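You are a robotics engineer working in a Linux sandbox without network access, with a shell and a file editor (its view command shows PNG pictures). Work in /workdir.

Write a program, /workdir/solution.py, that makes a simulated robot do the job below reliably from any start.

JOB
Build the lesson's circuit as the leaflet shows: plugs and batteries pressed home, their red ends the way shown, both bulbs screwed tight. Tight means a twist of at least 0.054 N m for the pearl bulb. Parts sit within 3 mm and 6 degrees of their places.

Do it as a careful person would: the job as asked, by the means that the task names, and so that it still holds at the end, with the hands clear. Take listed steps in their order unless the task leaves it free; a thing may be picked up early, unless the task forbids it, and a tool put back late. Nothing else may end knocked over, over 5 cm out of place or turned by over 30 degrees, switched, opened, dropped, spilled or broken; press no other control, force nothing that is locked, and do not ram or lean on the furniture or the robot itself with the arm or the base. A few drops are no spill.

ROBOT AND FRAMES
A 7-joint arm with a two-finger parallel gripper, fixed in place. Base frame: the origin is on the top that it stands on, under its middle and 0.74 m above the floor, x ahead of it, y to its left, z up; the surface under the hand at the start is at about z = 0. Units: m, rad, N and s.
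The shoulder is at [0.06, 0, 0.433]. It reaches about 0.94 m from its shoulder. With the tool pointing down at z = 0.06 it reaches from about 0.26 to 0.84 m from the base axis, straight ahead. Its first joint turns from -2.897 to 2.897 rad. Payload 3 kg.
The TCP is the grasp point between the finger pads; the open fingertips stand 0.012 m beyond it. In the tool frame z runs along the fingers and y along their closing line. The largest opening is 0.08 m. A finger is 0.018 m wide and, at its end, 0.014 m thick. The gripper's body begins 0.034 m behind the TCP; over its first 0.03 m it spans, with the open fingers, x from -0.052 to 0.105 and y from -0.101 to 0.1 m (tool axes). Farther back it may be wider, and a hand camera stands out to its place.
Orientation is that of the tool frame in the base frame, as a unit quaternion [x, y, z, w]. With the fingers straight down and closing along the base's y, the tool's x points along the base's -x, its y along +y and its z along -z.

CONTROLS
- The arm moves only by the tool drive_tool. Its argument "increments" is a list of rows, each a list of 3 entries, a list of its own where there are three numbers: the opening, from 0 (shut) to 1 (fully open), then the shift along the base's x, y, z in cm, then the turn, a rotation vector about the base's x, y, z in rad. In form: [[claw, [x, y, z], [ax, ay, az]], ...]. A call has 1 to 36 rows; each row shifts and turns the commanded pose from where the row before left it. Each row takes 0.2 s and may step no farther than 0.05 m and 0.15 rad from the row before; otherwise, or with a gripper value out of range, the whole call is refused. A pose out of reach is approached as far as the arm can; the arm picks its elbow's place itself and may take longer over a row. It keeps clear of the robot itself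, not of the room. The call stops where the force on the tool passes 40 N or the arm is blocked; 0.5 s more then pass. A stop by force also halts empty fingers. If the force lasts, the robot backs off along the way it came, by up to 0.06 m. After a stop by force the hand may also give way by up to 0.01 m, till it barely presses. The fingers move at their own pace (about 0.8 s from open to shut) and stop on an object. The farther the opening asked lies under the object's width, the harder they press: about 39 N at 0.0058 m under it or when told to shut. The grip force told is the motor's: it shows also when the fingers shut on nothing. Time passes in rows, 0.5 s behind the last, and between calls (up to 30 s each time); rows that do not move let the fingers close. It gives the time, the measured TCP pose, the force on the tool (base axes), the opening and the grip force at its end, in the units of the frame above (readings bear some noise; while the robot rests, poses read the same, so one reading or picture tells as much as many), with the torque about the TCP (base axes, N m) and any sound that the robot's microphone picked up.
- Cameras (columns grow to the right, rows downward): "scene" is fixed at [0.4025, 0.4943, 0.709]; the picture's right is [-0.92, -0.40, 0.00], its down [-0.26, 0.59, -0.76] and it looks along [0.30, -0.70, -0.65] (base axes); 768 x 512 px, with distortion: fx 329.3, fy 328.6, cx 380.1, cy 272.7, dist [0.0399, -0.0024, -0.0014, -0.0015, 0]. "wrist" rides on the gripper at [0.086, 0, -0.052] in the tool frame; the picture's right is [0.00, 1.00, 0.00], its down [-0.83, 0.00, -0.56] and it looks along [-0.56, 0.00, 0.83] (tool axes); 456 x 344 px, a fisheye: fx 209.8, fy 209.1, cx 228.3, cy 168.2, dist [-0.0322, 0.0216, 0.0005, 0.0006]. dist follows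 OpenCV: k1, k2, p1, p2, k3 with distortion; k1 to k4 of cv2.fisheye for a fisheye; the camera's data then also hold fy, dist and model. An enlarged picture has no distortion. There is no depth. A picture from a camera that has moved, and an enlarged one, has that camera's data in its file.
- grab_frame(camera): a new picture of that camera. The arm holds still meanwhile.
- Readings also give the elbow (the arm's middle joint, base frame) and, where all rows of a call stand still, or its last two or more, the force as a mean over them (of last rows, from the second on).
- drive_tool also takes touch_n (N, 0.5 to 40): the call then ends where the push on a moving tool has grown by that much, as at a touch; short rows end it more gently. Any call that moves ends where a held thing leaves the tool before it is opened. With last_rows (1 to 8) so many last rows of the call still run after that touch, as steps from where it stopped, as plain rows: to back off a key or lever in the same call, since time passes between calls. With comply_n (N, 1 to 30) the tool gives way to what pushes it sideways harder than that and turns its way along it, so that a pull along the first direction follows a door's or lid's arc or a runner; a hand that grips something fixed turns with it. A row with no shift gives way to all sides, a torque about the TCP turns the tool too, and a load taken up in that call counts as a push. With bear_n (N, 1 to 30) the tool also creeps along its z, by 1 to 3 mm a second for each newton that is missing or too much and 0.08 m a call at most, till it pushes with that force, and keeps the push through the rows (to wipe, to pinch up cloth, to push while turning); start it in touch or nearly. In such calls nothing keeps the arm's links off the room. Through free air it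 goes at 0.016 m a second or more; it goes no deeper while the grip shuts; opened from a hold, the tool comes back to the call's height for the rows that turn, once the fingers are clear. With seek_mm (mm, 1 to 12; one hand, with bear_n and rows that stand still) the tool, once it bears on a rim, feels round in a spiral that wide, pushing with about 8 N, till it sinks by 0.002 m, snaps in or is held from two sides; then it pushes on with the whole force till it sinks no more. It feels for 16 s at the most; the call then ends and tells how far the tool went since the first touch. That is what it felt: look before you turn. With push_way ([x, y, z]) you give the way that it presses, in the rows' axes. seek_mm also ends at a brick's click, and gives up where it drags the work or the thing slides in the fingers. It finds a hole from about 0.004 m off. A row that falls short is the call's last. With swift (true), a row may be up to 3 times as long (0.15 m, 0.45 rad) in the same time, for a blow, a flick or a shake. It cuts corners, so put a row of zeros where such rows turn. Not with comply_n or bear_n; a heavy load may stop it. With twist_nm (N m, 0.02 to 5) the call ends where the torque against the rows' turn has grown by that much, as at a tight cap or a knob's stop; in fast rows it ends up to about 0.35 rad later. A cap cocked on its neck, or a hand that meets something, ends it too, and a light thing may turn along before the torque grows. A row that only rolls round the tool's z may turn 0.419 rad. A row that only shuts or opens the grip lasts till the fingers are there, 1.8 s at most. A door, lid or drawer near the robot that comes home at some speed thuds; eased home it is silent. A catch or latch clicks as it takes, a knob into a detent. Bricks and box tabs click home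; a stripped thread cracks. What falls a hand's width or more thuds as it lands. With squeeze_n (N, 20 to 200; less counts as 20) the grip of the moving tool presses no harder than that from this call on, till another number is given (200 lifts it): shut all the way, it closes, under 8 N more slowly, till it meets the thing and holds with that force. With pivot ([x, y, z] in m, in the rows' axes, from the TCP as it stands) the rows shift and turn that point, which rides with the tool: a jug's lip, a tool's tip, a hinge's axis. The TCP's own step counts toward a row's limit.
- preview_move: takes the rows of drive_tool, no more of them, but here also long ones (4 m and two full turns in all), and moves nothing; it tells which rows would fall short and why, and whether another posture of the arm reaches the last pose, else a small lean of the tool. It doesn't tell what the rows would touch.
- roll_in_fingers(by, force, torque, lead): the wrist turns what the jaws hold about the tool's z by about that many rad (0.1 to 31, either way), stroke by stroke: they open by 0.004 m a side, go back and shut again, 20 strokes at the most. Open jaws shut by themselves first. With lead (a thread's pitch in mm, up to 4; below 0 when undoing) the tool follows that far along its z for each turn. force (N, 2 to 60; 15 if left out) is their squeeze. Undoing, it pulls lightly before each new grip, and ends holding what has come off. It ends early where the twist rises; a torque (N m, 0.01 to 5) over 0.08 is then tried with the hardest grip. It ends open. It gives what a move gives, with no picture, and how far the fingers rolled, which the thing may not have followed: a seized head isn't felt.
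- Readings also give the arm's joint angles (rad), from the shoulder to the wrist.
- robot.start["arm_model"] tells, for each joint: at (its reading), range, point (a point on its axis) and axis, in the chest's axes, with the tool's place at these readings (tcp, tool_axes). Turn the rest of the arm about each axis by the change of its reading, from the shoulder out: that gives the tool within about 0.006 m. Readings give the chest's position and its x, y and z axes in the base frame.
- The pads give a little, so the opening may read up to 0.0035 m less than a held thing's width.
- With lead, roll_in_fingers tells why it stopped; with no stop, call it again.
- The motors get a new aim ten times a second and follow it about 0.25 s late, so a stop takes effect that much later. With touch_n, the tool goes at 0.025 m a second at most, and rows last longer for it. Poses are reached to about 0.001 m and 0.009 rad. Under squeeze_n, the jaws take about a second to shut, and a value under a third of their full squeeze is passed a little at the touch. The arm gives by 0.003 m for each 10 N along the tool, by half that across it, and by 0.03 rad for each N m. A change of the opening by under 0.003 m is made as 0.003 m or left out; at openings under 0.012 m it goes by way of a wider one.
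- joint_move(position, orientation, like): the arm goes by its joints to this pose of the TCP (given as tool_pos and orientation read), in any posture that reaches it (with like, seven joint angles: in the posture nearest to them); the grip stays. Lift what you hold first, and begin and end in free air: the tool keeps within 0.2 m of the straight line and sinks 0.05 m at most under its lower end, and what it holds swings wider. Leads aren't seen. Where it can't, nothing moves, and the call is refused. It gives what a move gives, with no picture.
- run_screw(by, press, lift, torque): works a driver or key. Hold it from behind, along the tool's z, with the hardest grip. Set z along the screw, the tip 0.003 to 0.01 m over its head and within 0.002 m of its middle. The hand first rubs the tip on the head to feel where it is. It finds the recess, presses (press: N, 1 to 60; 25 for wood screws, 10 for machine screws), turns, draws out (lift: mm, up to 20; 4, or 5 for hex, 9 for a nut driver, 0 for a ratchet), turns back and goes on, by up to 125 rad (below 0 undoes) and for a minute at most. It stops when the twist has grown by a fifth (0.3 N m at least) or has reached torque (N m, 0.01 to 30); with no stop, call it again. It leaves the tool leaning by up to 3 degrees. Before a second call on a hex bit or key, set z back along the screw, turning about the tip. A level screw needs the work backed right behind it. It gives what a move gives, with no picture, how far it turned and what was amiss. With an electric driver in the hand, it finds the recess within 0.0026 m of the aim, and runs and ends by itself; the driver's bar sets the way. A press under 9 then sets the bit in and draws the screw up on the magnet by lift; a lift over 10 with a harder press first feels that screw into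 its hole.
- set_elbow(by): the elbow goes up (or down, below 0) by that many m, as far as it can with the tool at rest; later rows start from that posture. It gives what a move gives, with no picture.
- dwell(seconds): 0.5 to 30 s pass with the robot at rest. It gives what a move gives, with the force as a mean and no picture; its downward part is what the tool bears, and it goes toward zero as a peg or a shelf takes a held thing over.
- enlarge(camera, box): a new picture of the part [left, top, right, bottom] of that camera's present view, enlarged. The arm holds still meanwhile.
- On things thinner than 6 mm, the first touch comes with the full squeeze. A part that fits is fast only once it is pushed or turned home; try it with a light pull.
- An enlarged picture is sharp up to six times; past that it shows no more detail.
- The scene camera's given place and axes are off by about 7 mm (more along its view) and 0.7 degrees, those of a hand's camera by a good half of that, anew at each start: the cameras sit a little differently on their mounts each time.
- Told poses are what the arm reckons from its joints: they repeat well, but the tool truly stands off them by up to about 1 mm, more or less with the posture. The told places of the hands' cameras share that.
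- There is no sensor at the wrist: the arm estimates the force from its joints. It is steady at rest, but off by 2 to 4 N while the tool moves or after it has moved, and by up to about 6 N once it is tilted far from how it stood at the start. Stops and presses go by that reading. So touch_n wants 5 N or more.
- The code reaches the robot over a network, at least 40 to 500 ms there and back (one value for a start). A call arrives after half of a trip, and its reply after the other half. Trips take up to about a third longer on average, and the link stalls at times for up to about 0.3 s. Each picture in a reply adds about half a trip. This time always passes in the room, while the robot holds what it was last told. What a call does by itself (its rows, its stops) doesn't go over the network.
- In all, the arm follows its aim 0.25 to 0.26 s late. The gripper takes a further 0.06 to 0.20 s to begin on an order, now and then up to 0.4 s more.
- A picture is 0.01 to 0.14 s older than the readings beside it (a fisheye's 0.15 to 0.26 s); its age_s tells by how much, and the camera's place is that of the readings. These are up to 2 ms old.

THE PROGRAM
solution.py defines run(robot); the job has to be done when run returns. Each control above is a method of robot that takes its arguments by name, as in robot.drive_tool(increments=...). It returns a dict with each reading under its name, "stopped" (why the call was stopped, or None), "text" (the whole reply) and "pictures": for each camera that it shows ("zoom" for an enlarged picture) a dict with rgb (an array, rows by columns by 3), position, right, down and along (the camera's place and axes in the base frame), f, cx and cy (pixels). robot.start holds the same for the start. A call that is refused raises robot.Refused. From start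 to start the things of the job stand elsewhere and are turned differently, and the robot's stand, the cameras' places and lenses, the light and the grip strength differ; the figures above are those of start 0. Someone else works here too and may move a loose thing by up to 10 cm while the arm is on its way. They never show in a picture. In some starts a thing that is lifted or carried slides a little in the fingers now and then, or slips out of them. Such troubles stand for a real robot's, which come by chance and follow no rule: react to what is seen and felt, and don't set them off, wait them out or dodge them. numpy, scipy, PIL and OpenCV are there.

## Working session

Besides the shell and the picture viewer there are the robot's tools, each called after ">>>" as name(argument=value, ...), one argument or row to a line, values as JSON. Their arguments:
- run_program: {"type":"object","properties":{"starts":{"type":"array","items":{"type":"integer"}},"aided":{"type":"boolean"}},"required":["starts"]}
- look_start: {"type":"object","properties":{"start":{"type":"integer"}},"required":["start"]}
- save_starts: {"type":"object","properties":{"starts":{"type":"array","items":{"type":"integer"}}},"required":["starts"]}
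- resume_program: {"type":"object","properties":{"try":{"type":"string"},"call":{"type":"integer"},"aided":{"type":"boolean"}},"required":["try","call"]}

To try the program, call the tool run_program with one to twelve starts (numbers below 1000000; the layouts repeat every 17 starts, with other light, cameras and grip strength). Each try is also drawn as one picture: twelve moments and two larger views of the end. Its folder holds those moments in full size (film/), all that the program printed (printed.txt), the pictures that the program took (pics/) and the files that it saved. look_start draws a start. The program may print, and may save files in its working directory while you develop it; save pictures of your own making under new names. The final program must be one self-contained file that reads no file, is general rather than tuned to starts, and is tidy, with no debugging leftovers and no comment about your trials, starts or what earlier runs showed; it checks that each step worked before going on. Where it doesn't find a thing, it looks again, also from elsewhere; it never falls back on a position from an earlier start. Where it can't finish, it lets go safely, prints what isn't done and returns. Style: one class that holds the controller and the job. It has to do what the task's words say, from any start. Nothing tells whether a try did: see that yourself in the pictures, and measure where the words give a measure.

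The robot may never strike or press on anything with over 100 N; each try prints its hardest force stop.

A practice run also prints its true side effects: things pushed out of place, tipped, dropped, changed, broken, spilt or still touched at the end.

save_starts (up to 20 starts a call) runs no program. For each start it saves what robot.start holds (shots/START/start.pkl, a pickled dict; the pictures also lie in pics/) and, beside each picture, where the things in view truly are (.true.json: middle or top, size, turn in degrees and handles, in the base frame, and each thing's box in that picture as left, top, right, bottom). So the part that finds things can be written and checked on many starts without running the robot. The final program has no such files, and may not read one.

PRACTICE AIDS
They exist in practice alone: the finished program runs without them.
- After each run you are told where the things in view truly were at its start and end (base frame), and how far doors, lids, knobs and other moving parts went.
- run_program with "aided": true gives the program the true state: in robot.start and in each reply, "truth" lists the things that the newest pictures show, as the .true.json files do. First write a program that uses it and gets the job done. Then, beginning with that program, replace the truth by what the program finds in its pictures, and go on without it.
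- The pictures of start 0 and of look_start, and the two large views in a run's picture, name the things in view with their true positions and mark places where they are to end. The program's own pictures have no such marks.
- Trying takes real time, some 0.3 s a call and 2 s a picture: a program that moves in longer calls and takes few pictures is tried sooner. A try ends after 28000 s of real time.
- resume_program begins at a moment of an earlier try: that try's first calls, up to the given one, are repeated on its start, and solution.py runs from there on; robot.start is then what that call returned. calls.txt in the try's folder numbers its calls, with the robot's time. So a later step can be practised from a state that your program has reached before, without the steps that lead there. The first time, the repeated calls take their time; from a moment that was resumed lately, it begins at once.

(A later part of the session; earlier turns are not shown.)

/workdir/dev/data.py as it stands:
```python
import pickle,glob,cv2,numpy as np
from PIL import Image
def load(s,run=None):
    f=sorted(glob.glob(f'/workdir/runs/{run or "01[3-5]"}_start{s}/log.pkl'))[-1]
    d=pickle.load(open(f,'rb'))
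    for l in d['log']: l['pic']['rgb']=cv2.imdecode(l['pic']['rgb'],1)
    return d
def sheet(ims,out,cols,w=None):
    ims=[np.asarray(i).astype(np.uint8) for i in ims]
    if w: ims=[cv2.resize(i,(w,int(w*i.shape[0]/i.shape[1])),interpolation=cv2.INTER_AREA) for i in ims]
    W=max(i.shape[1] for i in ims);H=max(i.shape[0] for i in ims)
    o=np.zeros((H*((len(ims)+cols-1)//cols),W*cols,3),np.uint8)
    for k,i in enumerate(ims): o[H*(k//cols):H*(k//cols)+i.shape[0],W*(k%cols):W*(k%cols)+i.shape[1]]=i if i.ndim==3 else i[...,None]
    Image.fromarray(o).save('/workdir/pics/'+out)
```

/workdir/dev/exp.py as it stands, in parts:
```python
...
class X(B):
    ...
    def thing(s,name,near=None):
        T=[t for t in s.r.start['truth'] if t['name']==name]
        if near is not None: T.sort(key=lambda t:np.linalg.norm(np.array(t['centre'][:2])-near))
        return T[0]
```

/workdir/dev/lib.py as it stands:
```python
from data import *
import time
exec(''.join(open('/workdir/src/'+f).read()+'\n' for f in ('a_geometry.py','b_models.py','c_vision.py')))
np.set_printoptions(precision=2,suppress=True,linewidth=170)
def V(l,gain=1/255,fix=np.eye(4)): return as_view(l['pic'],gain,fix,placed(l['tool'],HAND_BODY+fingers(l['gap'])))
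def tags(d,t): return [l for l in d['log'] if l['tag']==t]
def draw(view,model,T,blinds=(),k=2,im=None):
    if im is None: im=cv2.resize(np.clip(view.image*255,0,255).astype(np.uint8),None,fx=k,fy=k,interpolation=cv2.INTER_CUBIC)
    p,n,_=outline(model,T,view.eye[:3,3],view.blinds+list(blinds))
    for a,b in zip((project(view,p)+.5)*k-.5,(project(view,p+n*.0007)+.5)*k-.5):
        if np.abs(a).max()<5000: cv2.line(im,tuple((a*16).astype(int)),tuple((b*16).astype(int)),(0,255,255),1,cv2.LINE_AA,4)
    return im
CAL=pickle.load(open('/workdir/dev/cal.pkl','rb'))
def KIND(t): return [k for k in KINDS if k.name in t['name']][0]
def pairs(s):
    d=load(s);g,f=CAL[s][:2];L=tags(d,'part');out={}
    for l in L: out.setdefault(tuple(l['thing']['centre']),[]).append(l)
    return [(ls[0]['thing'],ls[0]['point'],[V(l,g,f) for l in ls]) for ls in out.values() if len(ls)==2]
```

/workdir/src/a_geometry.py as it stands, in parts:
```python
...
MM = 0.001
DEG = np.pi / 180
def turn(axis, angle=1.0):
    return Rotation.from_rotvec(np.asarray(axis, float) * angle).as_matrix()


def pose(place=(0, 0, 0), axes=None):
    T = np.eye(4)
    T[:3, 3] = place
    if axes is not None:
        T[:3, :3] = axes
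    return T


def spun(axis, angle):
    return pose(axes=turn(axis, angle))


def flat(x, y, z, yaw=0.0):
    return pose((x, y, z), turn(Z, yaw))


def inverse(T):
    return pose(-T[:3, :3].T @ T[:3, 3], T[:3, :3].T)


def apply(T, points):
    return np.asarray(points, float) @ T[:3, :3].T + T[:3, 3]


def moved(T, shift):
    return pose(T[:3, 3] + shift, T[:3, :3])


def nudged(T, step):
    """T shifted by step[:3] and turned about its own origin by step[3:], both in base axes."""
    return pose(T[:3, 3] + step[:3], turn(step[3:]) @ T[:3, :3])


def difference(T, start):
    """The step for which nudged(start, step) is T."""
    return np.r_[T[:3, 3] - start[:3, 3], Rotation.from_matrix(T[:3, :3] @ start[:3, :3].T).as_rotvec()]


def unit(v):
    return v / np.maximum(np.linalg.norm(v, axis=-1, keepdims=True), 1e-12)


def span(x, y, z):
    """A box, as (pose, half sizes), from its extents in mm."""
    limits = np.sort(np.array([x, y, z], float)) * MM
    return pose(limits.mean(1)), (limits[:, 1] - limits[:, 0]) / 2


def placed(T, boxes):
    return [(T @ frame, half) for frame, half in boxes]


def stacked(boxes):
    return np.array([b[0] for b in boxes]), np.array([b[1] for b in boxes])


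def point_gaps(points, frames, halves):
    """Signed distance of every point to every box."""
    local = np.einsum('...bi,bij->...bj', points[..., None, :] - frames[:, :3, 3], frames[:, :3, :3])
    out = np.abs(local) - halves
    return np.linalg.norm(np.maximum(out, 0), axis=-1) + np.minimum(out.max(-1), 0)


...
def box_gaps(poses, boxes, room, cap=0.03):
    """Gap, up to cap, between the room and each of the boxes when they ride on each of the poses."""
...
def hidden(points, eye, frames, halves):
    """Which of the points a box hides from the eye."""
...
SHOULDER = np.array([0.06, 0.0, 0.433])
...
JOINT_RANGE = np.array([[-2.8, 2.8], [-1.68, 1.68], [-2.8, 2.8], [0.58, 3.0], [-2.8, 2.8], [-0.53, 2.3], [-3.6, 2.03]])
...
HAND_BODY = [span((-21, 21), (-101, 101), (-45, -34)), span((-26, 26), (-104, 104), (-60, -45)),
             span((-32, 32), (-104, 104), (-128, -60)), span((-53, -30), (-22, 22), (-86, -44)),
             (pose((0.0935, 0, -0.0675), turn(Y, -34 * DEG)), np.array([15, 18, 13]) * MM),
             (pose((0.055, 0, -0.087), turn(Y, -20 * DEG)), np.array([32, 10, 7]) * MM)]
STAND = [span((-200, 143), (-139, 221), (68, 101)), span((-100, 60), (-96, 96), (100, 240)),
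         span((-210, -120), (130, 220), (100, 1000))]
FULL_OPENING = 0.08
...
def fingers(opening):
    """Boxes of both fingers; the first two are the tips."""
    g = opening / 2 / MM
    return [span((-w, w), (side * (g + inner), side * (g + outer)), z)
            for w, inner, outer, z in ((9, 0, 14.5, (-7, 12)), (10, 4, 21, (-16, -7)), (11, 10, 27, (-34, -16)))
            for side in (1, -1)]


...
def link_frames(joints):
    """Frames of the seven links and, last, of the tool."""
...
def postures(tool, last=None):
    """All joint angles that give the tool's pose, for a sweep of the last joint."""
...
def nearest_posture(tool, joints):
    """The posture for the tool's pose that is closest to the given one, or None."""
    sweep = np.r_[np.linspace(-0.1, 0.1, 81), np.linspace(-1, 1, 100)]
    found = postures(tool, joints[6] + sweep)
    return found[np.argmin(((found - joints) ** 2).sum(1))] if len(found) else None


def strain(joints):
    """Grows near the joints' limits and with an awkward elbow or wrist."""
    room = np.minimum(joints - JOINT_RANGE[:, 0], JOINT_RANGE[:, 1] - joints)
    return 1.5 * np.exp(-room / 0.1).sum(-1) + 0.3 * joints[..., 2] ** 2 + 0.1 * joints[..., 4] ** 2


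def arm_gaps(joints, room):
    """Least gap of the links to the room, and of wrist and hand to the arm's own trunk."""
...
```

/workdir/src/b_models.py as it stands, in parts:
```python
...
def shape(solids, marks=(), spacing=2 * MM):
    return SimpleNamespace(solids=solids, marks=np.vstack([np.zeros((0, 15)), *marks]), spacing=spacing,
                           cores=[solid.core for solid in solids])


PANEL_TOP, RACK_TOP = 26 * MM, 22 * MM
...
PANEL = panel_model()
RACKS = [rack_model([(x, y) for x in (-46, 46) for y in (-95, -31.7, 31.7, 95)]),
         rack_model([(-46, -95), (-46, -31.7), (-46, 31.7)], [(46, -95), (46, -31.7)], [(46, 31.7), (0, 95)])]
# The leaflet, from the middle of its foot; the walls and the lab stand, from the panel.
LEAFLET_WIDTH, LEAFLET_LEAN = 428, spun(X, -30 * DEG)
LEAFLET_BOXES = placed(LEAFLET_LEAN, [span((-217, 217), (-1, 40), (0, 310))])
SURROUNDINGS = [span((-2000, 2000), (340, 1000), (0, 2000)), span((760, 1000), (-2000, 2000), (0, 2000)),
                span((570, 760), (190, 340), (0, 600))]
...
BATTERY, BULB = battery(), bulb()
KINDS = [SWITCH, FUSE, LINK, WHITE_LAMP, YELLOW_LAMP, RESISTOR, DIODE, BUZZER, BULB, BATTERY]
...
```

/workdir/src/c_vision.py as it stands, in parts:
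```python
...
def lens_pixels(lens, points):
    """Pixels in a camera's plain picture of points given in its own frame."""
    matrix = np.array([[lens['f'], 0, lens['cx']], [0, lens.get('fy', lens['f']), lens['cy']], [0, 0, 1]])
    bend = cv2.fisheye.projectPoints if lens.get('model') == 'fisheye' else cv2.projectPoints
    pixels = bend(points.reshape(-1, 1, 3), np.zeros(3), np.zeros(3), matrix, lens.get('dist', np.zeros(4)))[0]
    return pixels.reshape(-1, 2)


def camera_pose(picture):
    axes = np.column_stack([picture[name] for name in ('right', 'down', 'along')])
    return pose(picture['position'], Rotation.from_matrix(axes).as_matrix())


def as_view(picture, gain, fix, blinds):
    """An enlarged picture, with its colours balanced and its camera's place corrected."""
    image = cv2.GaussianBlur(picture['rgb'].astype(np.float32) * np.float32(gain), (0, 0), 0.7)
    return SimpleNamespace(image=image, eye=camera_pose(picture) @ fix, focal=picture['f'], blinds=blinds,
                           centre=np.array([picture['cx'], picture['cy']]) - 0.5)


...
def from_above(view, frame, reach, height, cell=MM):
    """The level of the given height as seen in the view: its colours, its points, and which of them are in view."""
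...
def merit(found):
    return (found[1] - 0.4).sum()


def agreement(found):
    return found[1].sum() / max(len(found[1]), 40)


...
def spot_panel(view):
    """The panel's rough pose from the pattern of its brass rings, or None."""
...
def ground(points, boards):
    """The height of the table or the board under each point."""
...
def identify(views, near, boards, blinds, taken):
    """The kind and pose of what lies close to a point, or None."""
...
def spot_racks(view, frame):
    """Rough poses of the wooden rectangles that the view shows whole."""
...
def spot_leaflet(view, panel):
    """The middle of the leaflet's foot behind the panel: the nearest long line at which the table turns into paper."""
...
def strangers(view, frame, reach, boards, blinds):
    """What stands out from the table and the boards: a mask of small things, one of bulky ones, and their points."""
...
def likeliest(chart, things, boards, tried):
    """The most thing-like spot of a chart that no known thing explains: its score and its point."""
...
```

```bash
cd /workdir && sed -i 's/LEAFLET_WIDTH, LEAFLET_LEAN = 428/LEAFLET_WIDTH, LEAFLET_LEAN = 424/' src/b_models.py && git init -q 2>/dev/null; cp src/d_motion.py stage/old_motion.py
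cat > src/d_motion.py <<'E'
# ---------------------------------------------------------------- the robot and its job

DOWNWARD = np.diag([-1.0, 1.0, -1.0])
TRAVEL_FLOOR, HOVER = 0.08, 0.135
LIFT = 0.03
PLAY = 3.5 * MM
ARM_GAP = 0.015
USUAL_STRAIN = 0.8
ZONES = [(-0.34, 0), (0.34, 0), (0, -0.05), (-0.36, -0.22), (0.36, -0.22), (-0.38, 0.2), (0.38, 0.2), (0, -0.25),
         (-0.58, 0), (0.58, 0)]


class Setback(Exception):
    """A step did not work out."""


class CircuitBuilder:
    """Finds the parts, plans each one's way to its place on the panel and puts it there."""

    def __init__(self, robot):
        self.robot = robot
        self.random = np.random.default_rng(0)
        self.heard, self.at_rest = '', True
        self.note(robot.start)
        self.aim, self.claw = self.tool, 1.0
        self.lens = robot.start['pictures']['wrist']
        self.mount = inverse(self.tool) @ camera_pose(self.lens)
        self.scene_eye = robot.start['pictures']['scene']['position']
        self.gain, self.fix = 1 / 255, np.eye(4)
        self.panel = self.leaflet = self.held = self.in_hand = None
        self.boards, self.parts, self.clutter, self.way_out = [], [], [], []
        self.last_seen = None
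        self.places = [SimpleNamespace(step=step, kind=kind, pose=flat(x * MM, y * MM, kind.home))
                       for step, items in enumerate(LESSON) for kind, (x, y) in items]

    # ------------------------------------------------------------ talking to the robot

    def call(self, control, **arguments):
        try:
            reply = getattr(self.robot, control)(**arguments)
        except self.robot.Refused as refusal:
            raise Setback(f'{control} was refused: {refusal}') from None
        if 'tool_pos' in reply:
            self.note(reply)
        self.at_rest = control in ('dwell', 'enlarge')
        return reply

    def note(self, reply):
        self.tool = pose(reply['tool_pos'], Rotation.from_quat(reply['orientation']).as_matrix())
        self.joints = np.array(reply['joint angles'])
        self.gap = reply['finger_gap']
        self.heard += str(reply.get('heard') or '')

    def rows(self, waypoints, step):
        rows = []
        for start, end in zip([self.aim, *waypoints], waypoints):
            change = difference(end, start)
            count = int(np.ceil(max(1, np.linalg.norm(change[:3]) / step, np.linalg.norm(change[3:]) / 0.1)))
            rows += [[self.claw, (change[:3] * 100 / count).tolist(), (change[3:] / count).tolist()]] * count
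        return rows

    def drive(self, waypoints, step=0.02, **options):
        """Straight lines through the poses; whether the tool got to the last one without a stop."""
        rows = self.rows(waypoints, step)
        for first in range(0, len(rows), 36):
            if self.call('drive_tool', increments=rows[first:first + 36], **options)['stopped']:
                self.aim = self.tool
                return False
        self.aim = waypoints[-1]
        return True

    def shift(self, by, **options):
        return self.drive([moved(self.aim, by)], **options)

    def settle(self, waypoints):
        """Goes through the poses, and takes out what the readings then show the tool to be off by."""
        arrived = self.drive(waypoints)
        error = difference(waypoints[-1], self.tool)
        if not arrived or np.linalg.norm(error[:3]) > 5 * MM or np.linalg.norm(error[3:]) > 0.05:
            self.aim = self.tool
            raise Setback('the hand did not get where it was sent')
        if np.linalg.norm(error[:3]) > 0.7 * MM or np.linalg.norm(error[3:]) > 0.012:
            self.drive([nudged(self.aim, error)])

    def set_opening(self, opening, **options):
        self.claw = float(np.clip(opening / FULL_OPENING, 0, 1))
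        self.drive([self.aim], **options)

    # ------------------------------------------------------------ moving through free air

    def furniture(self):
        boxes = STAND + [(pose(self.scene_eye), np.full(3, 0.05))]
        if self.leaflet is not None:
            boxes += placed(self.panel.pose, SURROUNDINGS) + placed(self.leaflet, LEAFLET_BOXES)
        return boxes

    def things(self, *without):
        """The boxes of the boards and of the parts that lie or sit somewhere."""
        return [box for thing in self.boards + self.parts if all(thing is not other for other in (self.held, *without))
                for box in placed(thing.pose, thing.kind.boxes)]

    def room(self, *without):
        """Everything that is known to be in the way, as stacked boxes."""
        table = span((-2000, 2000), (-2000, 2000), (-100, 0))
        return stacked([table] + [(T, half + 2.5 * MM) for T, half in self.furniture()] + self.things(*without) + self.clutter)

    def air(self):
        """The same for free travel: a floor covers all that is low, and the leaflet too until it is found."""
        floor = 0.3 if self.leaflet is None else TRAVEL_FLOOR
        return stacked([span((-2000, 2000), (-2000, 2000), (-100, floor / MM))] + self.furniture())

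    def carried(self):
        boxes = HAND_BODY + fingers(self.gap)
        return boxes + placed(self.in_hand, self.held.kind.boxes) if self.held else boxes

    def air_gaps(self, joints, air):
        return np.minimum(arm_gaps(joints, air), box_gaps(link_frames(joints)[:, 7], self.carried(), air).min(1))

    def route(self, goal):
        """Postures from here to the goal, with clear straight joint moves between them."""
        air = self.air()
        nodes = [self.joints, goal]
        needed = min(0.02, self.air_gaps(np.array(nodes), air).min() - 2 * MM)
        for end in nodes[:2]:
            tool = link_frames(end)[7]
            outward = unit((tool[:3, 3] - SHOULDER) * [1, 1, 0])
            for shift in (0.06 * Z, 0.14 * Z, 0.08 * (Z + outward), 0.08 * (Z - outward)):
                nodes.append(nearest_posture(moved(tool, shift), end))
            nodes.append(np.array([np.arctan2(outward[1], outward[0]), -0.3, 0, 2.3, 0, 1.1, end[6]]))
        nodes = [joints for joints in nodes if joints is not None]
        for extra in (0, 30, 80):
            for _ in range(extra):
                mix = nodes[0] + (goal - nodes[0]) * self.random.random() + self.random.normal(0, 0.4, 7)
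                nodes.append(np.clip(mix, *JOINT_RANGE.T))
            nodes = nodes[:2] + [q for q, gap in zip(nodes[2:], self.air_gaps(np.array(nodes), air)[2:]) if gap > needed]
            queue, reached = [(0.0, 0.0, (0,))], set()
            while queue:
                _, length, path = heapq.heappop(queue)
                here = nodes[path[-1]]
                if path[-1] in reached:
                    continue
                if len(path) > 1:
                    before = nodes[path[-2]]
                    samples = np.linspace(before, here, 3 + int(np.linalg.norm(here - before) / 0.04))
                    if self.air_gaps(samples, air).min() < needed:
                        continue
                if path[-1] == 1:
                    return [nodes[k] for k in path[1:]]
                reached.add(path[-1])
                for k, node in enumerate(nodes):
                    if k not in reached:
                        further = length + 0.3 + np.linalg.norm(node - here)
                        heapq.heappush(queue, (further + np.linalg.norm(goal - node), further, path + (k,)))
        raise Setback('there is no clear way for the arm')

    def swing(self, goal, splits=4):
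        """One straight joint move; if it is long or the robot refuses it, its halves."""
        start, tool = self.joints, link_frames(goal)[7]
        if np.abs(goal - start).max() < 1.5 or not splits:
            try:
                reply = self.call('joint_move', position=tool[:3, 3].tolist(), like=goal.tolist(),
                                  orientation=Rotation.from_matrix(tool[:3, :3]).as_quat().tolist())
            except Setback:
                if not splits:
                    raise
            else:
                self.aim = self.tool if reply['stopped'] else tool
                self.check_grip()
                if reply['stopped']:
                    raise Setback('a move was stopped: ' + reply['stopped'])
                return
        self.swing((start + goal) / 2, splits - 1)
        self.swing(goal, splits - 1)

    def travel(self, goal):
        self.withdraw()
        for joints in self.route(goal):
            self.swing(joints)

    def withdraw(self):
        """Back up into free air along the way that the hand came down."""
        for _ in range(3):
            ahead = [T for T in self.way_out if T[2, 3] > self.tool[2, 3] + MM]
            if not ahead or self.drive(ahead, step=0.015):
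                break
        self.way_out = []

    def best_posture(self, tool, room, needed):
        """The easiest clear posture for the tool's pose, with its cost; (None, inf) if there is none."""
        found = postures(tool)
        costs = strain(found) + 0.02 * ((found - self.joints) ** 2).sum(1)
        order = np.argsort(costs)
        for some, tolerance in ((order[:6], 1.0), (order, np.inf)):
            if len(some):
                gaps = arm_gaps(found[some], room)
                totals = np.where(gaps > needed, costs[some] + 3 * np.exp((needed - gaps) / 0.008), np.inf)
                if totals.min() < costs[some[0]] + tolerance:
                    return found[some[np.argmin(totals)]], totals.min()
        return None, np.inf

E
cat > src/e_looking.py <<'E'
    # ------------------------------------------------------------ looking

    def look(self, point, radius):
        """An enlarged view from the hand's camera of a ball round the point."""
        if not self.at_rest:
            self.call('dwell', seconds=0.5)
        local = apply(inverse(self.tool @ self.mount @ self.fix), point)
        size = np.array(self.lens['rgb'].shape[1::-1])
        half = np.minimum(self.lens['f'] * np.arctan2(radius, np.linalg.norm(local)), size / 2)
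        middle = np.clip(lens_pixels(self.lens, local)[0], half, size - half)
        box = np.r_[middle - half, middle + half].round().astype(int).tolist()
        picture = self.call('enlarge', camera='wrist', box=box)['pictures']['zoom']
        return as_view(picture, self.gain, self.fix, placed(self.tool, HAND_BODY + fingers(self.gap)))

    def blinds(self, *without):
        """The boxes that may hide a thing from the camera."""
        boxes = self.things(*without) + self.furniture()
        if self.held and all(self.held is not other for other in without):
            boxes += placed(self.tool @ self.in_hand, self.held.kind.boxes)
        return [(T, np.maximum(half - 1.5 * MM, MM)) for T, half in boxes]

    def view_from(self, point, radius, distance, slant, others=(), heading=None):
        """Takes the camera to a place that suits the distance and slant asked, away from the other views, and looks."""
        count = 4000
        lean = Rotation.from_rotvec(self.random.normal(0, 0.28, (count, 3)) * [1, 1, 0])
        axes = (lean * Rotation.from_rotvec(self.random.uniform(-np.pi, np.pi, (count, 1)) * Z)).as_matrix() @ DOWNWARD
        leeway = max(0.0, 28 * DEG - np.arctan2(radius, distance)) * self.random.uniform(-1, 1, (2, count))
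        rays = unit(np.column_stack([-np.tan(18 * DEG + leeway[0]), np.tan(leeway[1]), np.ones(count)]))
        rays = np.einsum('nij,nj->ni', axes, rays)
        stretch = 1 + self.random.random(count) ** 3
        places = point - (distance * stretch)[:, None] * rays - axes @ self.mount[:3, 3]
        costs = (np.abs(np.arccos(-rays[:, 2]) / DEG - slant) / 8) ** 2 + 4 * (stretch - 1) + lean.magnitude()
        costs += 2 * np.linalg.norm(places - self.tool[:3, 3], axis=1)
        costs += 0.3 * Rotation.from_matrix(axes @ self.tool[:3, :3].T).magnitude()
        for other in others:
            costs += np.maximum(50 - np.arccos(rays @ unit(point - other.eye[:3, 3])) / DEG, 0) / 5
        if heading is not None:
            costs += 3 * (1 - axes[:, :, 0] @ heading)
        wrists = places - 0.207 * axes[:, :, 2] - SHOULDER
        costs[(np.linalg.norm(wrists, axis=1) > 0.78) | (places[:, 2] < HOVER)] = np.inf
        air, blinds, options = self.air(), stacked(self.blinds()), []
        probes = point + 0.3 * radius * np.array([X, -X, Y, -Y, 0 * Z])
        probes[:, 2] = np.maximum(point[2] - 0.01, ground(probes, self.boards) + 5 * MM)
        for k in np.argsort(costs)[:np.isfinite(costs).sum()]:
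            tool = pose(places[k], axes[k])
            if box_gaps([tool], self.carried(), air).min() > 0.02:
                joints, effort = self.best_posture(tool, air, 0.025)
                if joints is not None:
                    covered = hidden(probes, (tool @ self.mount)[:3, 3], *blinds).mean()
                    options.append((costs[k] + effort + 5 * covered, joints))
            if len(options) == 25:
                break
        if not options:
            raise Setback('there is no place to look from')
        self.travel(min(options, key=lambda option: option[0])[1])
        return self.look(point, radius)

    def find_panel(self):
        """Looks down on the table from high up, in one direction after another, till the panel shows."""
        self.shift((0.42 - self.aim[2, 3]) * Z, step=0.045)
        for reach, bearing in itertools.product((0.44, 0.55), (0.1, -0.5, 0.7, -1.1, 1.3)):
            tool = spun(Z, bearing) @ pose((reach, 0, 0.42), turn(Y, 10 * DEG) @ DOWNWARD)
            self.travel(self.best_posture(tool, self.air(), ARM_GAP)[0])
            view = self.look(apply(spun(Z, bearing), (reach - 0.06, 0, PANEL_TOP)), 0.24)
            T = spot_panel(view)
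            if T is not None:
                white = from_above(view, T, (0.14, 0.06), PANEL_TOP)[0].reshape(-1, 3)
                self.gain = 0.7 / 255 / np.median(white, 0)
                self.panel = SimpleNamespace(kind=PANEL, pose=T)
                self.boards = [self.panel]
                return
        raise Setback('the panel was not found')

    def calibrate(self):
        """Views of the panel from all round give its pose and the camera's true place on the hand."""
        middle = apply(self.panel.pose, PANEL_TOP * Z)
        views = [self.view_from(middle, radius, distance, slant, heading=self.panel.pose[:3, :3] @ turn(Z, side * DEG) @ X)
                 for radius, distance, slant, side in ((0.17, 0.33, 8, -90), (0.13, 0.2, 28, -90), (0.13, 0.2, 25, 0),
                                                       (0.17, 0.3, 25, 60), (0.13, 0.2, 25, 180), (0.17, 0.3, 25, 140))]
        told = views[0].eye
        found = fit(PANEL.shape, self.panel.pose, views, (8, 6, 5, 4, 3, 2, 1, 0.7, 0.5),
                    (1, 1, 0.2 * MM, 0.0003, 0.0003, 1), blinds=self.blinds(self.panel), calibrate=True)
        if agreement(found) < 0.5:
            raise Setback('the views of the panel do not agree')
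        self.panel.pose, self.fix = found[0], self.fix @ inverse(told) @ views[0].eye

    def find_racks(self):
        """Finds the rack on either side of the panel; the one that shows bulb holes more clearly is the lamp rack."""
        sides, views = [], []
        for x, y in ZONES[:2]:
            zone = self.panel.pose @ flat(x, y, RACK_TOP)
            for radius, slant in ((0.23, 0), (0.28, 20), (0.32, 30)):
                view = self.view_from(zone[:3, 3], radius, 0.42, slant)
                outlines = sorted(spot_racks(view, zone), key=lambda T: np.linalg.norm(T[:3, 3] - zone[:3, 3]))
                if outlines:
                    sides.append([max((fit(rack.shape, outlines[0] @ spun(Z, yaw), [view], (4, 3, 2, 1, 0.7), RESTING)
                                       for yaw in (0, np.pi)), key=merit) for rack in RACKS])
                    break
            views.append((zone, view))
        sides.sort(key=lambda fits: merit(fits[1]) - merit(fits[0]))
        self.boards += [SimpleNamespace(kind=RACKS[k], pose=fits[k][0]) for k, fits in enumerate(sides)]
        return [self.chart(zone, view) for zone, view in views]

    def chart(self, zone, view):
        """A map of what stands out in a view; what is bulky there counts as clutter."""
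        mask, bulky, points = strangers(view, zone, (0.26, 0.28), self.boards, self.furniture())
        for row, column in np.argwhere(ndimage.uniform_filter(bulky * 1.0, 9)[4::9, 4::9] > 0.5) * 9 + 4:
            cell = pose((*points[row, column, :2], 0.012), zone[:3, :3])
            if all(np.linalg.norm(cell[:3, 3] - other[:3, 3]) > 0.015 for other, _ in self.clutter):
                self.clutter.append((cell, np.array([0.009, 0.009, 0.012])))
        return SimpleNamespace(view=view, mask=mask, points=points, weight=1.0)

    def survey(self):
        self.find_panel()
        view = self.view_from(apply(self.panel.pose, (0, 0.14, 0)), 0.36, 0.45, 10)
        self.leaflet = spot_leaflet(view, self.panel.pose)
        self.calibrate()
        self.leaflet = spot_leaflet(self.view_from(apply(self.leaflet, (0, 0, 0.02)), 0.28, 0.36, 10), self.panel.pose)
        self.search(self.find_racks())

    def missing(self, kind):
        return sum(place.kind is kind for place in self.places) - sum(part.kind is kind for part in self.parts)

    def search(self, charts=()):
        """Inspects whatever stands out on the table, zone by zone, till every part is accounted for."""
        zones = [self.panel.pose @ flat(x, y, RACK_TOP) for x, y in ZONES]
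        if self.last_seen is not None:
            zones.sort(key=lambda zone: np.linalg.norm(zone[:2, 3] - self.last_seen[:2]))
            zones.insert(0, pose((*self.last_seen[:2], RACK_TOP), self.panel.pose[:3, :3]))
        charts, tried = list(charts), []
        visits = [(zone, 5) for zone in zones[len(charts):]] + [(zone, 35) for zone in zones]
        while any(self.missing(kind) for kind in KINDS):
            leads = [likeliest(chart, self.parts, self.boards, tried) for chart in charts]
            score, point = max(leads, key=lambda lead: lead[0], default=(0, None))
            if score > (0.45 if len(visits) > len(zones) else 0.25):
                tried.append(point)
                self.inspect(point)
            elif visits:
                zone, slant = visits.pop(0)
                charts.append(self.chart(zone, self.view_from(zone[:3, 3], 0.2, 0.36, slant)))
            else:
                return

    def inspect(self, point):
        """Two close views of a spot; what lies there is added to the known parts."""
        point = np.r_[point[:2], ground(point, self.boards) + 0.012]
        views = [self.view_from(point, 0.06, 0.22, 28)]
        views.append(self.view_from(point, 0.06, 0.22, 28, views))
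        found = identify(views, point, self.boards, self.blinds(), [part.pose[:3, 3] for part in self.parts])
        if found:
            kind, T = found
            loose = [part for part in self.parts if part.kind is kind and not part.place]
            if not self.missing(kind) and loose:
                self.forget(min(loose, key=lambda part: np.linalg.norm(part.pose[:3, 3] - T[:3, 3])))
            if self.missing(kind):
                self.parts.append(SimpleNamespace(kind=kind, pose=T, place=None, done=False, failures=[]))

    def forget(self, part):
        self.parts = [other for other in self.parts if other is not part]

    def lose(self, part, point, why):
        self.forget(part)
        self.last_seen = point
        raise Setback(f'the {part.kind.name} {why}')

    def confirm(self, part):
        """Checks from where the hand hovers that the part is still there, and sharpens its pose."""
        view = self.look(part.pose[:3, 3], 0.05)
        found = fit(part.kind.shape, part.pose, [view], (3, 2, 1.2, 0.8, 0.5), (3 * MM, 3 * MM, 0.3 * MM, 0.01, 0.01, 0.1),
                    blinds=self.blinds(part))
        if agreement(found) < 0.42 or np.linalg.norm(found[0][:3, 3] - part.pose[:3, 3]) > 6 * MM:
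            self.lose(part, part.pose[:3, 3], 'is not where it was')
        part.pose = found[0]

    def sight_held(self):
        """Measures how the part lies in the fingers."""
        kind, expected = self.held.kind, self.tool @ self.in_hand
        view = self.look(expected[:3, 3], 0.045)
        slack = (4 * MM, 0.7 * MM, 4 * MM, 0.02, 0.3, 0.02) if kind is not BULB else (4 * MM, 0.7 * MM, 4 * MM, 0.3, 0.3, 0.3)

        def refine(step):
            start = nudged(expected, np.kron(np.eye(2), self.tool[:3, :3]) @ step)
            return fit(kind.shape, start, [view], (3, 2, 1.2, 0.8, 0.5, 0.4), slack, self.tool[:3, :3])

        found = refine(np.zeros(6))
        if agreement(found) < 0.6:
            steps = itertools.product((-5 * MM, 0, 5 * MM), [0], (-5 * MM, 0, 5 * MM), [0], (-0.4, 0, 0.4), [0])
            found = max([found] + [refine(np.array(step)) for step in steps], key=merit)
        if agreement(found) > 0.35:
            self.in_hand = inverse(self.tool) @ found[0]

    def sight_board(self, board, point):
        """The board's pose as the camera sees it from here; what is on the board moves with it."""
        view = self.look(point, 0.075)
        slack = (3 * MM, 3 * MM, 0.6 * MM, 0.002, 0.002, 0.015)
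        found = fit(board.kind.shape, board.pose, [view], (3, 2, 1.2, 0.8, 0.5, 0.4), slack, blinds=self.blinds(board))
        if agreement(found) < 0.35:
            return board.pose
        level = flat(*found[0][:2, 3], 0, np.arctan2(found[0][1, 0], found[0][0, 0]))
        for part in self.parts:
            if ground(part.pose[:3, 3], [board]):
                part.pose = level @ inverse(board.pose) @ part.pose
        board.pose = level
        return found[0]

E
cat > src/f_planning.py <<'E'
    # ------------------------------------------------------------ planning grips

    def spots(self, part, place):
        """Where the part may be set down: at its place, in a rack's free holes, or lying on a free patch."""
        kind, spots = part.kind, []

        def add(role, board, T, rim, cost, tips=()):
            alike = [T @ turned for turned in kind.alike]
            poses = alike + [moved(each @ spun(X, tip * DEG), 3 * MM * Z) for each in alike for tip in tips]
            spots.append(SimpleNamespace(role=role, board=board, poses=np.array(poses), resting=len(alike), rest=T, rim=rim,
                                         cost=cost, final=role in ('home', 'entry') or (role == 'rack' and not place)))

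        if place and kind is not BULB:
            add('home', self.panel, self.panel.pose @ place.pose, kind.rim, 0.0)
        if place and kind.entry:
            add('entry', self.panel, moved(self.panel.pose @ place.pose, kind.entry * Z), kind.rim - kind.entry, 2.0)
        others = np.array([other.pose[:2, 3] for other in self.parts if other is not self.held] + [(9, 9)])
        for rack in self.boards[1:]:
            holes = rack.kind.bulb_holes if kind is BULB else [] if kind is BATTERY else rack.kind.sockets
            for (x, y), yaw in itertools.product(holes, (0, np.pi)[:1 + (len(kind.alike) == 1)]):
                T = rack.pose @ flat(x * MM, y * MM, RACK_TOP + 10 * MM, yaw)
                if np.linalg.norm(others - T[:2, 3], axis=1).min() > 0.036:
                    add('rack', rack, T, kind.rim, 1.0)
        axis, angle, height = kind.rests[0]
        lying = Rotation.align_vectors([turn(Y, angle * DEG) @ Z], [axis])[0].as_matrix()
        plug_sides = (0, np.pi) if len(kind.alike) == 1 else (0,)
        for point, yaw, side in itertools.product(self.free_patches(), np.arange(8) * np.pi / 4, plug_sides):
            T = pose(point + (height + 1) * MM * Z, turn(Z, yaw) @ lying) @ spun(X, side)
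            add('patch', None, T, 0.0, 2.0, (-20, 20) if len(kind.alike) < 3 else ())
        return spots

    def free_patches(self):
        """A few points on the table or a rack with much room round them."""
        x, y = np.meshgrid(np.arange(-0.45, 0.46, 0.015), np.arange(-0.21, 0.13, 0.015))
        points = apply(self.panel.pose, np.column_stack([x.ravel(), y.ravel(), 0 * x.ravel()]))
        rim = 0.035 * np.array([X, -X, Y, -Y])
        heights = ground(points[:, None] + rim, self.boards)
        points[:, 2] = heights[:, 0]
        frames, halves = self.room()
        gaps = point_gaps(points + 0.012 * Z, frames, halves)
        gaps[frames[:, 2, 3] + halves[:, 2] < points[:, 2:] + MM] = 1
        scores = np.minimum(gaps.min(1), 0.08) - 0.2 * np.abs(np.hypot(*points[:, :2].T) - 0.5) + points[:, 2]
        scores[(np.ptp(heights, axis=1) > 0) | (points[:, 2] > RACK_TOP) | (gaps.min(1) < 0.035)] = -np.inf
        patches = []
        while len(patches) < 4 and np.isfinite(scores.max()):
            patches.append(points[scores.argmax()])
            scores[np.linalg.norm(points - patches[-1], axis=1) < 0.12] = -np.inf
        return patches

    def tightness(self, tools, opening, room):
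        """A cost for each tool pose that grows as the hand comes close to something; infinite where it would touch."""
        near = point_gaps(tools[:, :3, 3].mean(0), *room) < 0.22
        gaps = box_gaps(tools, fingers(opening) + HAND_BODY, (room[0][near], room[1][near]), 0.015)
        tips, rest = gaps[:, :2].min(1) - 0.5 * MM, gaps[:, 2:].min(1) - 2 * MM
        with np.errstate(over='ignore'):
            return np.where(np.minimum(tips, rest) > 0, 2 * np.exp(-tips / (1.5 * MM)) + 3 * np.exp(-rest / (3 * MM)), np.inf)

    def way_up(self, tool, boxes, room):
        """A clear way from a tool pose up into free air: its cost, the shifts along it and the posture at its top."""
        lowest, cost = self.best_posture(tool, room, ARM_GAP)
        outward = unit((tool[:3, 3] - SHOULDER) * [1, 1, 0])
        rise = max(HOVER - tool[2, 3] - LIFT, 0.01)
        for slant in () if lowest is None else (Z, Z + 0.7 * outward, Z - 0.4 * outward, Z + 1.5 * outward):
            shifts = [LIFT * Z * share for share in (0.5, 1)] + [LIFT * Z + rise * slant * share for share in (0.3, 0.65, 1)]
            path = [lowest]
            for shift in shifts:
                joints = nearest_posture(moved(tool, shift), path[-1])
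                if joints is None or np.abs(joints - path[-1]).max() > 0.45:
                    break
                path.append(joints)
            else:
                hand = box_gaps([moved(tool, shift) for shift in shifts[1:]], boxes, room).min()
                if hand > 2 * MM and arm_gaps(np.array(path), room).min() > ARM_GAP:
                    extra = max(strain(np.array(path)).max() - strain(lowest), 0) + np.linalg.norm(slant - Z)
                    return SimpleNamespace(cost=cost + extra, shifts=[shifts[1], shifts[-1]], joints=path[-1])
        return SimpleNamespace(cost=np.inf)

    def cheapest_chain(self, part, spots, families):
        """The best chain of grips from the first spot to a final one: its cost and its links, or None.

        Every grip at every spot starts with a hopeful cost. Those on the best chain are then checked, first for the hand
        and then for the arm, until the best chain holds only checked ones.
        """
        room = self.room(part)
        tools = np.concatenate([family.tools for family in families])
        widths = np.concatenate([np.full(len(family.tools), family.width) for family in families])
        for spot in spots:
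            tilt = np.arccos(np.clip(-spot.poses[:, 2, :3] @ tools[:, :3, 2].T, -1, 1)) / DEG
            limit = 20 if spot.role == 'home' else 62
            spot.costs = np.where(tilt < limit, 2 * (tilt / limit) ** 2, np.inf) + USUAL_STRAIN
            spot.costs += np.concatenate([family.costs for family in families]) / 2
            spot.screened, spot.ways = False, {}
            for T in part.failures:
                same = np.abs(spot.poses[:, None] @ tools - T) * [1, 1, 1, 20]
                spot.costs += 3 * (same.max((2, 3)) < 0.25)
        if spots[0].role == 'hand':
            spots[0].costs = np.where(np.arange(len(tools)) == 0, 0, np.inf)[None]
            spots[0].screened, spots[0].ways = True, {(0, 0): None}
        final = np.array([spot.final for spot in spots])
        put = np.array([spot.costs.min(0) + spot.cost for spot in spots])
        take = np.array([spot.costs[:spot.resting].min(0) for spot in spots])
        while True:
            rest = np.where(final, 0, np.inf)
            for _ in range(4):
                onward = (put + rest[:, None]).min(0)
                rest = np.where(final, 0, (take + onward).min(1))
            if not np.isfinite(rest[0]):
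                return None
            chain, here = [], 0
            while not final[here]:
                grip = np.argmin(take[here] + onward)
                there = np.argmin(put[:, grip] + rest)
                chain += [(here, spots[here].costs[:spots[here].resting, grip].argmin(), grip),
                          (there, spots[there].costs[:, grip].argmin(), grip)]
                here = there
            doubtful = [(spots[n].screened, n, k, grip) for n, k, grip in chain if (k, grip) not in spots[n].ways]
            if not doubtful:
                return rest[0], [SimpleNamespace(spot=spots[n], pose=spots[n].poses[k], grip=tools[grip], width=widths[grip],
                                                 way=spots[n].ways[k, grip]) for n, k, grip in chain]
            screened, n, k, grip = min(doubtful, key=lambda entry: entry[0])
            spot = spots[n]
            if screened:
                boxes = HAND_BODY + fingers(widths[grip] + 2 * PLAY) + placed(inverse(tools[grip]), part.kind.boxes)
                spot.ways[k, grip] = self.way_up(spot.poses[k] @ tools[grip], boxes, room)
                spot.costs[k, grip] += max(spot.ways[k, grip].cost - USUAL_STRAIN, 0)
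            else:
                for width in set(widths):
                    rows, columns = np.nonzero(np.isfinite(spot.costs) & (widths == width))
                    if len(rows):
                        spot.costs[rows, columns] += self.tightness(spot.poses[rows] @ tools[columns], width + 2 * PLAY, room)
                spot.screened = True
            put[n], take[n] = spot.costs.min(0) + spot.cost, spot.costs[:spot.resting].min(0)

    def start_spot(self, part, role):
        poses = np.array([part.pose @ turned for turned in part.kind.alike])
        return SimpleNamespace(role=role, poses=poses, resting=len(poses), cost=np.inf, final=False)

    def plan(self, part, place):
        """How to take the part, from where it lies or from the fingers, to its place; with no place, into a rack."""
        if part is self.held:
            grip = SimpleNamespace(width=self.gap, tools=inverse(self.in_hand)[None], costs=np.zeros(1))
            return self.cheapest_chain(part, [self.start_spot(part, 'hand')] + self.spots(part, place), [grip] + part.kind.grips)
        return self.cheapest_chain(part, [self.start_spot(part, 'start')] + self.spots(part, place), part.kind.grips)

    def plan_touch(self, part, family, poses):
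        """The best way to bring the hand onto a part that stays where it is."""
        room = self.room(part)
        grips = [turned @ tool for turned in poses for tool in family.tools]
        tools = part.pose @ np.array(grips)
        costs = self.tightness(tools, family.width + 2 * PLAY, room) + 20 * (1 + tools[:, 2, 2])
        ways = [(self.way_up(tools[k], HAND_BODY + fingers(family.width + 2 * PLAY), room), k)
                for k in np.nonzero(np.isfinite(costs))[0]]
        way, k = min(ways, key=lambda option: option[0].cost + costs[option[1]], default=(None, None))
        if way is None or not np.isfinite(way.cost):
            raise Setback(f'the hand cannot get at the {part.kind.name}')
        return SimpleNamespace(grip=grips[k], width=family.width, way=way)

E
cat > dev/plansim.py <<'E'
import sys,pickle,time,os
from types import SimpleNamespace
src=''.join(open('/workdir/src/'+f).read()+'\n' for f in sorted(os.listdir('/workdir/src')) if f[0]<='f')
exec(src)
np.set_printoptions(precision=2,suppress=True,linewidth=170)
from multiprocessing import Pool
CAL=pickle.load(open('/workdir/dev/cal.pkl','rb'));PARTS=pickle.load(open('/workdir/dev/parts.pkl','rb'))
def make(s):
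    start=pickle.load(open(f'/workdir/shots/{s}/start.pkl','rb'))
    b=CircuitBuilder(SimpleNamespace(start=start))
    g,f,P,B,L=CAL[s]
    b.boards=[SimpleNamespace(kind=k,pose=o.pose) for k,o in zip([PANEL]+RACKS,B)];b.panel=b.boards[0];b.leaflet=L
    for r in PARTS:
        if r[0]==s:
            k=[k for k in KINDS if k.name==r[1]][0]
            if all(np.linalg.norm(p.pose[:3,3]-r[4][:3,3])>.005 for p in b.parts): b.parts.append(SimpleNamespace(kind=k,pose=r[4],place=None,done=False,failures=[]))
    return b
def tilt(l): 
    T=l.pose@l.grip; return '%s%d'%('^' if T[2,0]>0 else 'v',np.degrees(np.arccos(min(1,-T[2,2]))))
def one(s):
    b=make(s);out=[];t0=time.process_time()
    for step in range(len(LESSON)):
        todo=[p for p in b.places if p.step==step]
        while todo:
            for place in todo:
                plans=[(b.plan(p,place),p) for p in b.parts if p.kind is place.kind and not p.place]
                good=[x for x in plans if x[0]]
                if good or not plans: break
            todo=[p for p in todo if p is not place]
            if not good:
                out.append(f'!!{place.kind.name} {len(plans)}');continue
            (cost,ch),p=min(good,key=lambda x:x[0][0])
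            out.append(f"{place.kind.name[:4]} {cost:.1f} "+' '.join((f'w{l.width*1000:.0f}' if i%2==0 else l.spot.role[:2])+tilt(l) for i,l in enumerate(ch)) if cost>4 else '.')
            p.pose=b.panel.pose@place.pose;p.place=place
    return f'{s} t{time.process_time()-t0:.0f} '+' | '.join(out)
if __name__=='__main__':
    for r in Pool(2).imap(one,[int(a) for a in sys.argv[1:]] or range(17)): print(r,flush=True)
E
cd dev; OMP_NUM_THREADS=1 timeout 550 python plansim.py 0 1 2 9
```

```text
0 t14 . | . | . | . | yell 5.5 w54^15 ho^14 | resi 7.9 w54^44 env45 | . | . | resi 10.0 w54^0 pav0 w54v39 en^50 | . | link 11.9 w20^0 pav0 w54v44 en^44 | bulb 6.4 w17^38 env39 | !!bulb 1 | . | .
1 t31 push 5.3 w54v0 env0 | fuse 13.5 w54v0 pav0 w54^49 rav39 w22^0 hov0 | . | . | . | . | . | . | resi 11.6 w54^14 pav4 w54^59 env30 | . | link 11.9 w20^0 pav0 w54v44 en^44 | bulb 8.2 w17v28 en^49 | bulb 10.9 w17^29 env50 | . | .
2 t18 push 5.2 w54v0 en^0 | fuse 5.2 w54^0 en^0 | . | yell 9.6 w54v29 env29 | !!white lamp 1 | resi 7.0 w54^45 env44 | . | link 11.9 w54^0 pav0 w54^49 rav40 w54^4 ho^4 | resi 10.5 w54^9 pa^9 w54v39 en^49 | . | link 12.5 w20^20 pa^20 w54v44 en^45 | !!bulb 2 | !!bulb 2 | . | .
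9 t26 push 5.2 w54v0 env0 | fuse 15.3 w54^0 pav0 w54v34 ra^55 w54^0 env0 | . | . | yell 9.8 w54v29 env30 | . | . | link 11.9 w54v0 pav0 w54^49 rav39 w54^4 ho^5 | resi 10.7 w20v0 pav0 w54v39 en^50 | link 14.0 w54v20 pa^50 w54v44 en^44 | !!buzzer 1 | bulb 13.6 w17^7 pa^1 w17v39 en^39 | !!bulb 1 | batt 4.2 w14v0 ho^8 | batt 4.2 w14v1 ho^8
```

```bash
cd /workdir/dev; OMP_NUM_THREADS=1 timeout 570 python plansim.py 4 5 6 7 8 10 11 12 13 14 15 16 | sed 's/ | \.//g'
```

```text
4 t20 . | fuse 9.0 w54^50 rav40 w22v0 hov0 | whit 10.5 w54^0 pav0 w54^54 env34 | link 9.9 w54v29 ra^59 w54v0 ho^0 | resi 8.6 w54v29 ra^59 w54^0 ho^0 | link 11.6 w54v0 pav0 w54v44 en^44 | bulb 8.6 w17v19 en^59 | bulb 7.9 w17v19 en^60
5 t21 push 5.2 w54^0 en^0 | fuse 11.7 w54v29 ra^59 w54^0 en^0 | resi 11.0 w54v0 pav0 w54^49 env39 | resi 12.1 w54v20 pav0 w54v44 en^45 | link 10.7 w54v29 ra^59 w54^14 ho^15 | !!buzzer 1 | bulb 4.0 w17v0 env0 | !!bulb 1
6 t16 . | fuse 12.2 w20^0 pav0 w54^49 rav40 w22v0 ho^0 | link 11.8 w54^0 pav0 w54^49 rav40 w54^0 ho^0 | link 12.7 w20^19 pa^20 w54v44 en^44 | !!buzzer 1 | !!bulb 1 | !!bulb 1
7 t16 . | !!fuse 1 | whit 7.3 w54^44 env45 | link 11.1 w54^0 pav0 w54^54 env35 | resi 8.4 w54v30 ra^60 w54v0 hov0 | link 11.6 w54v0 pav0 w54v44 en^45 | !!bulb 2 | !!bulb 2
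8 t20 . | fuse 11.9 w54v0 pav0 w54^49 rav39 w22v0 hov0 | yell 5.1 w54v14 hov14 | link 11.3 w20v0 pav0 w54^44 env45 | !!buzzer 0 | link 12.7 w20v20 pav20 w54v44 en^44 | !!bulb 2 | !!bulb 2 | batt 5.4 w14^7 hov0
10 t20 . | fuse 12.9 w20^0 pav0 w54^49 rav39 w22v0 ho^0 | link 8.3 w54v29 ra^60 w54v0 ho^0 | yell 6.2 w54^24 en^24 | link 13.4 w54^0 pav0 w54^49 rav39 w54^0 ho^0 | resi 4.1 w54^10 ho^9 | buzz 6.7 w54^29 en^29 | link 14.6 w54^0 pav0 w54v39 en^49 | !!bulb 1 | !!bulb 1
11 t21 . | whit 8.5 w54v30 ra^59 w54v0 hov0 | link 8.9 w54v29 ra^59 w54v0 hov0 | resi 11.8 w20v0 pav0 w54^49 rav40 w54v0 hov0 | link 11.7 w54^0 pav0 w54v44 en^45 | bulb 10.0 w17v19 en^60 | !!bulb 1
12 t34 . | fuse 15.3 w20v0 pav0 w54v39 ra^50 w54^0 env0 | yell 9.7 w54v30 env30 | diod 13.8 w54^20 pa^0 w54^49 rav39 w54^0 ho^0 | link 11.9 w54^0 pav0 w54^49 rav39 w54^0 ho^0 | resi 11.5 w54v0 pav0 w54^49 rav39 w54^0 ho^0 | buzz 9.3 w54^50 rav39 w54v4 hov4 | !!link 1 | bulb 5.0 w17^0 env0 | bulb 15.1 w17v9 pav9 w17^39 env39
13 t27 push 5.2 w54v0 env0 | fuse 14.9 w54v0 pav0 w54^49 rav39 w54v0 env0 | !!white lamp 1 | resi 11.6 w54v20 pav0 w54^59 env30 | link 11.9 w20^0 pav0 w54v44 en^44 | bulb 8.5 w17v19 en^59 | bulb 11.2 w17^5 pa^4 w17^39 env39
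14 t16 . | fuse 11.9 w54v0 pav0 w54^49 rav40 w22v0 ho^0 | whit 7.3 w54^44 env44 | yell 5.3 w54^15 ho^14 | link 12.1 w54v0 pav0 w54^49 rav39 w54^0 ho^0 | link 12.6 w20^20 pa^20 w54v44 en^44 | !!bulb 1 | !!bulb 1
15 t14 . | yell 5.4 w54^14 ho^14 | resi 8.4 w54v29 ra^59 w54^0 ho^0 | resi 10.0 w54v0 pav0 w54v39 en^50 | buzz 12.4 w54v14 pa^4 w54^49 rav39 w54^0 ho^0 | link 11.6 w54v0 pav0 w54v44 en^44 | !!bulb 1 | !!bulb 1
16 t30 push 5.2 w54^0 env0 | fuse 13.9 w20v0 pav0 w54^49 rav40 w22v0 ho^0 | link 10.9 w54v0 pav0 w54^49 env40 | buzz 8.3 w54^50 rav40 w54v0 ho^0 | link 12.7 w54v20 pav0 w54v44 en^44 | !!resistor 1 | bulb 4.5 w17^4 en^4 | bulb 6.7 w17^39 env39
```

```bash
cd /workdir/dev; cat > t12.py <<'E'
from plansim import *
from data import sheet,load
import lib
ims=[];seen=[]
for s in range(17):
    b=make(s);PP=lib.pairs(s)
    for p in b.parts:
        room=b.room(p);best=np.inf
        for fam in p.kind.grips:
            tools=np.array([p.pose@a@t for a in p.kind.alike for t in fam.tools]);tools=tools[tools[:,2,2]<-.5]
            if len(tools): best=min(best,b.tightness(tools,fam.width+2*PLAY,room).min())
        if best>2.5:
            t,pt,vs=min(PP,key=lambda x:np.linalg.norm(x[1]-p.pose[:3,3]))
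            im=np.clip(vs[0].image*255*1.3,0,255).astype(np.uint8).copy()
            g=min(point_gaps(p.pose[:3,3],*stacked(placed(o.pose,o.kind.boxes)))[0] for o in b.boards)
            im=cv2.resize(im,(225,225),interpolation=cv2.INTER_AREA)
            cv2.putText(im,f'{s} {p.kind.name[:5]} {best:.1f} g{g*1000:.0f}',(3,16),0,.55,(0,255,255),1,cv2.LINE_AA);ims.append(im)
sheet(ims,'a.png',8)
E
OMP_NUM_THREADS=1 python t12.py
```

```text
(no output)
```

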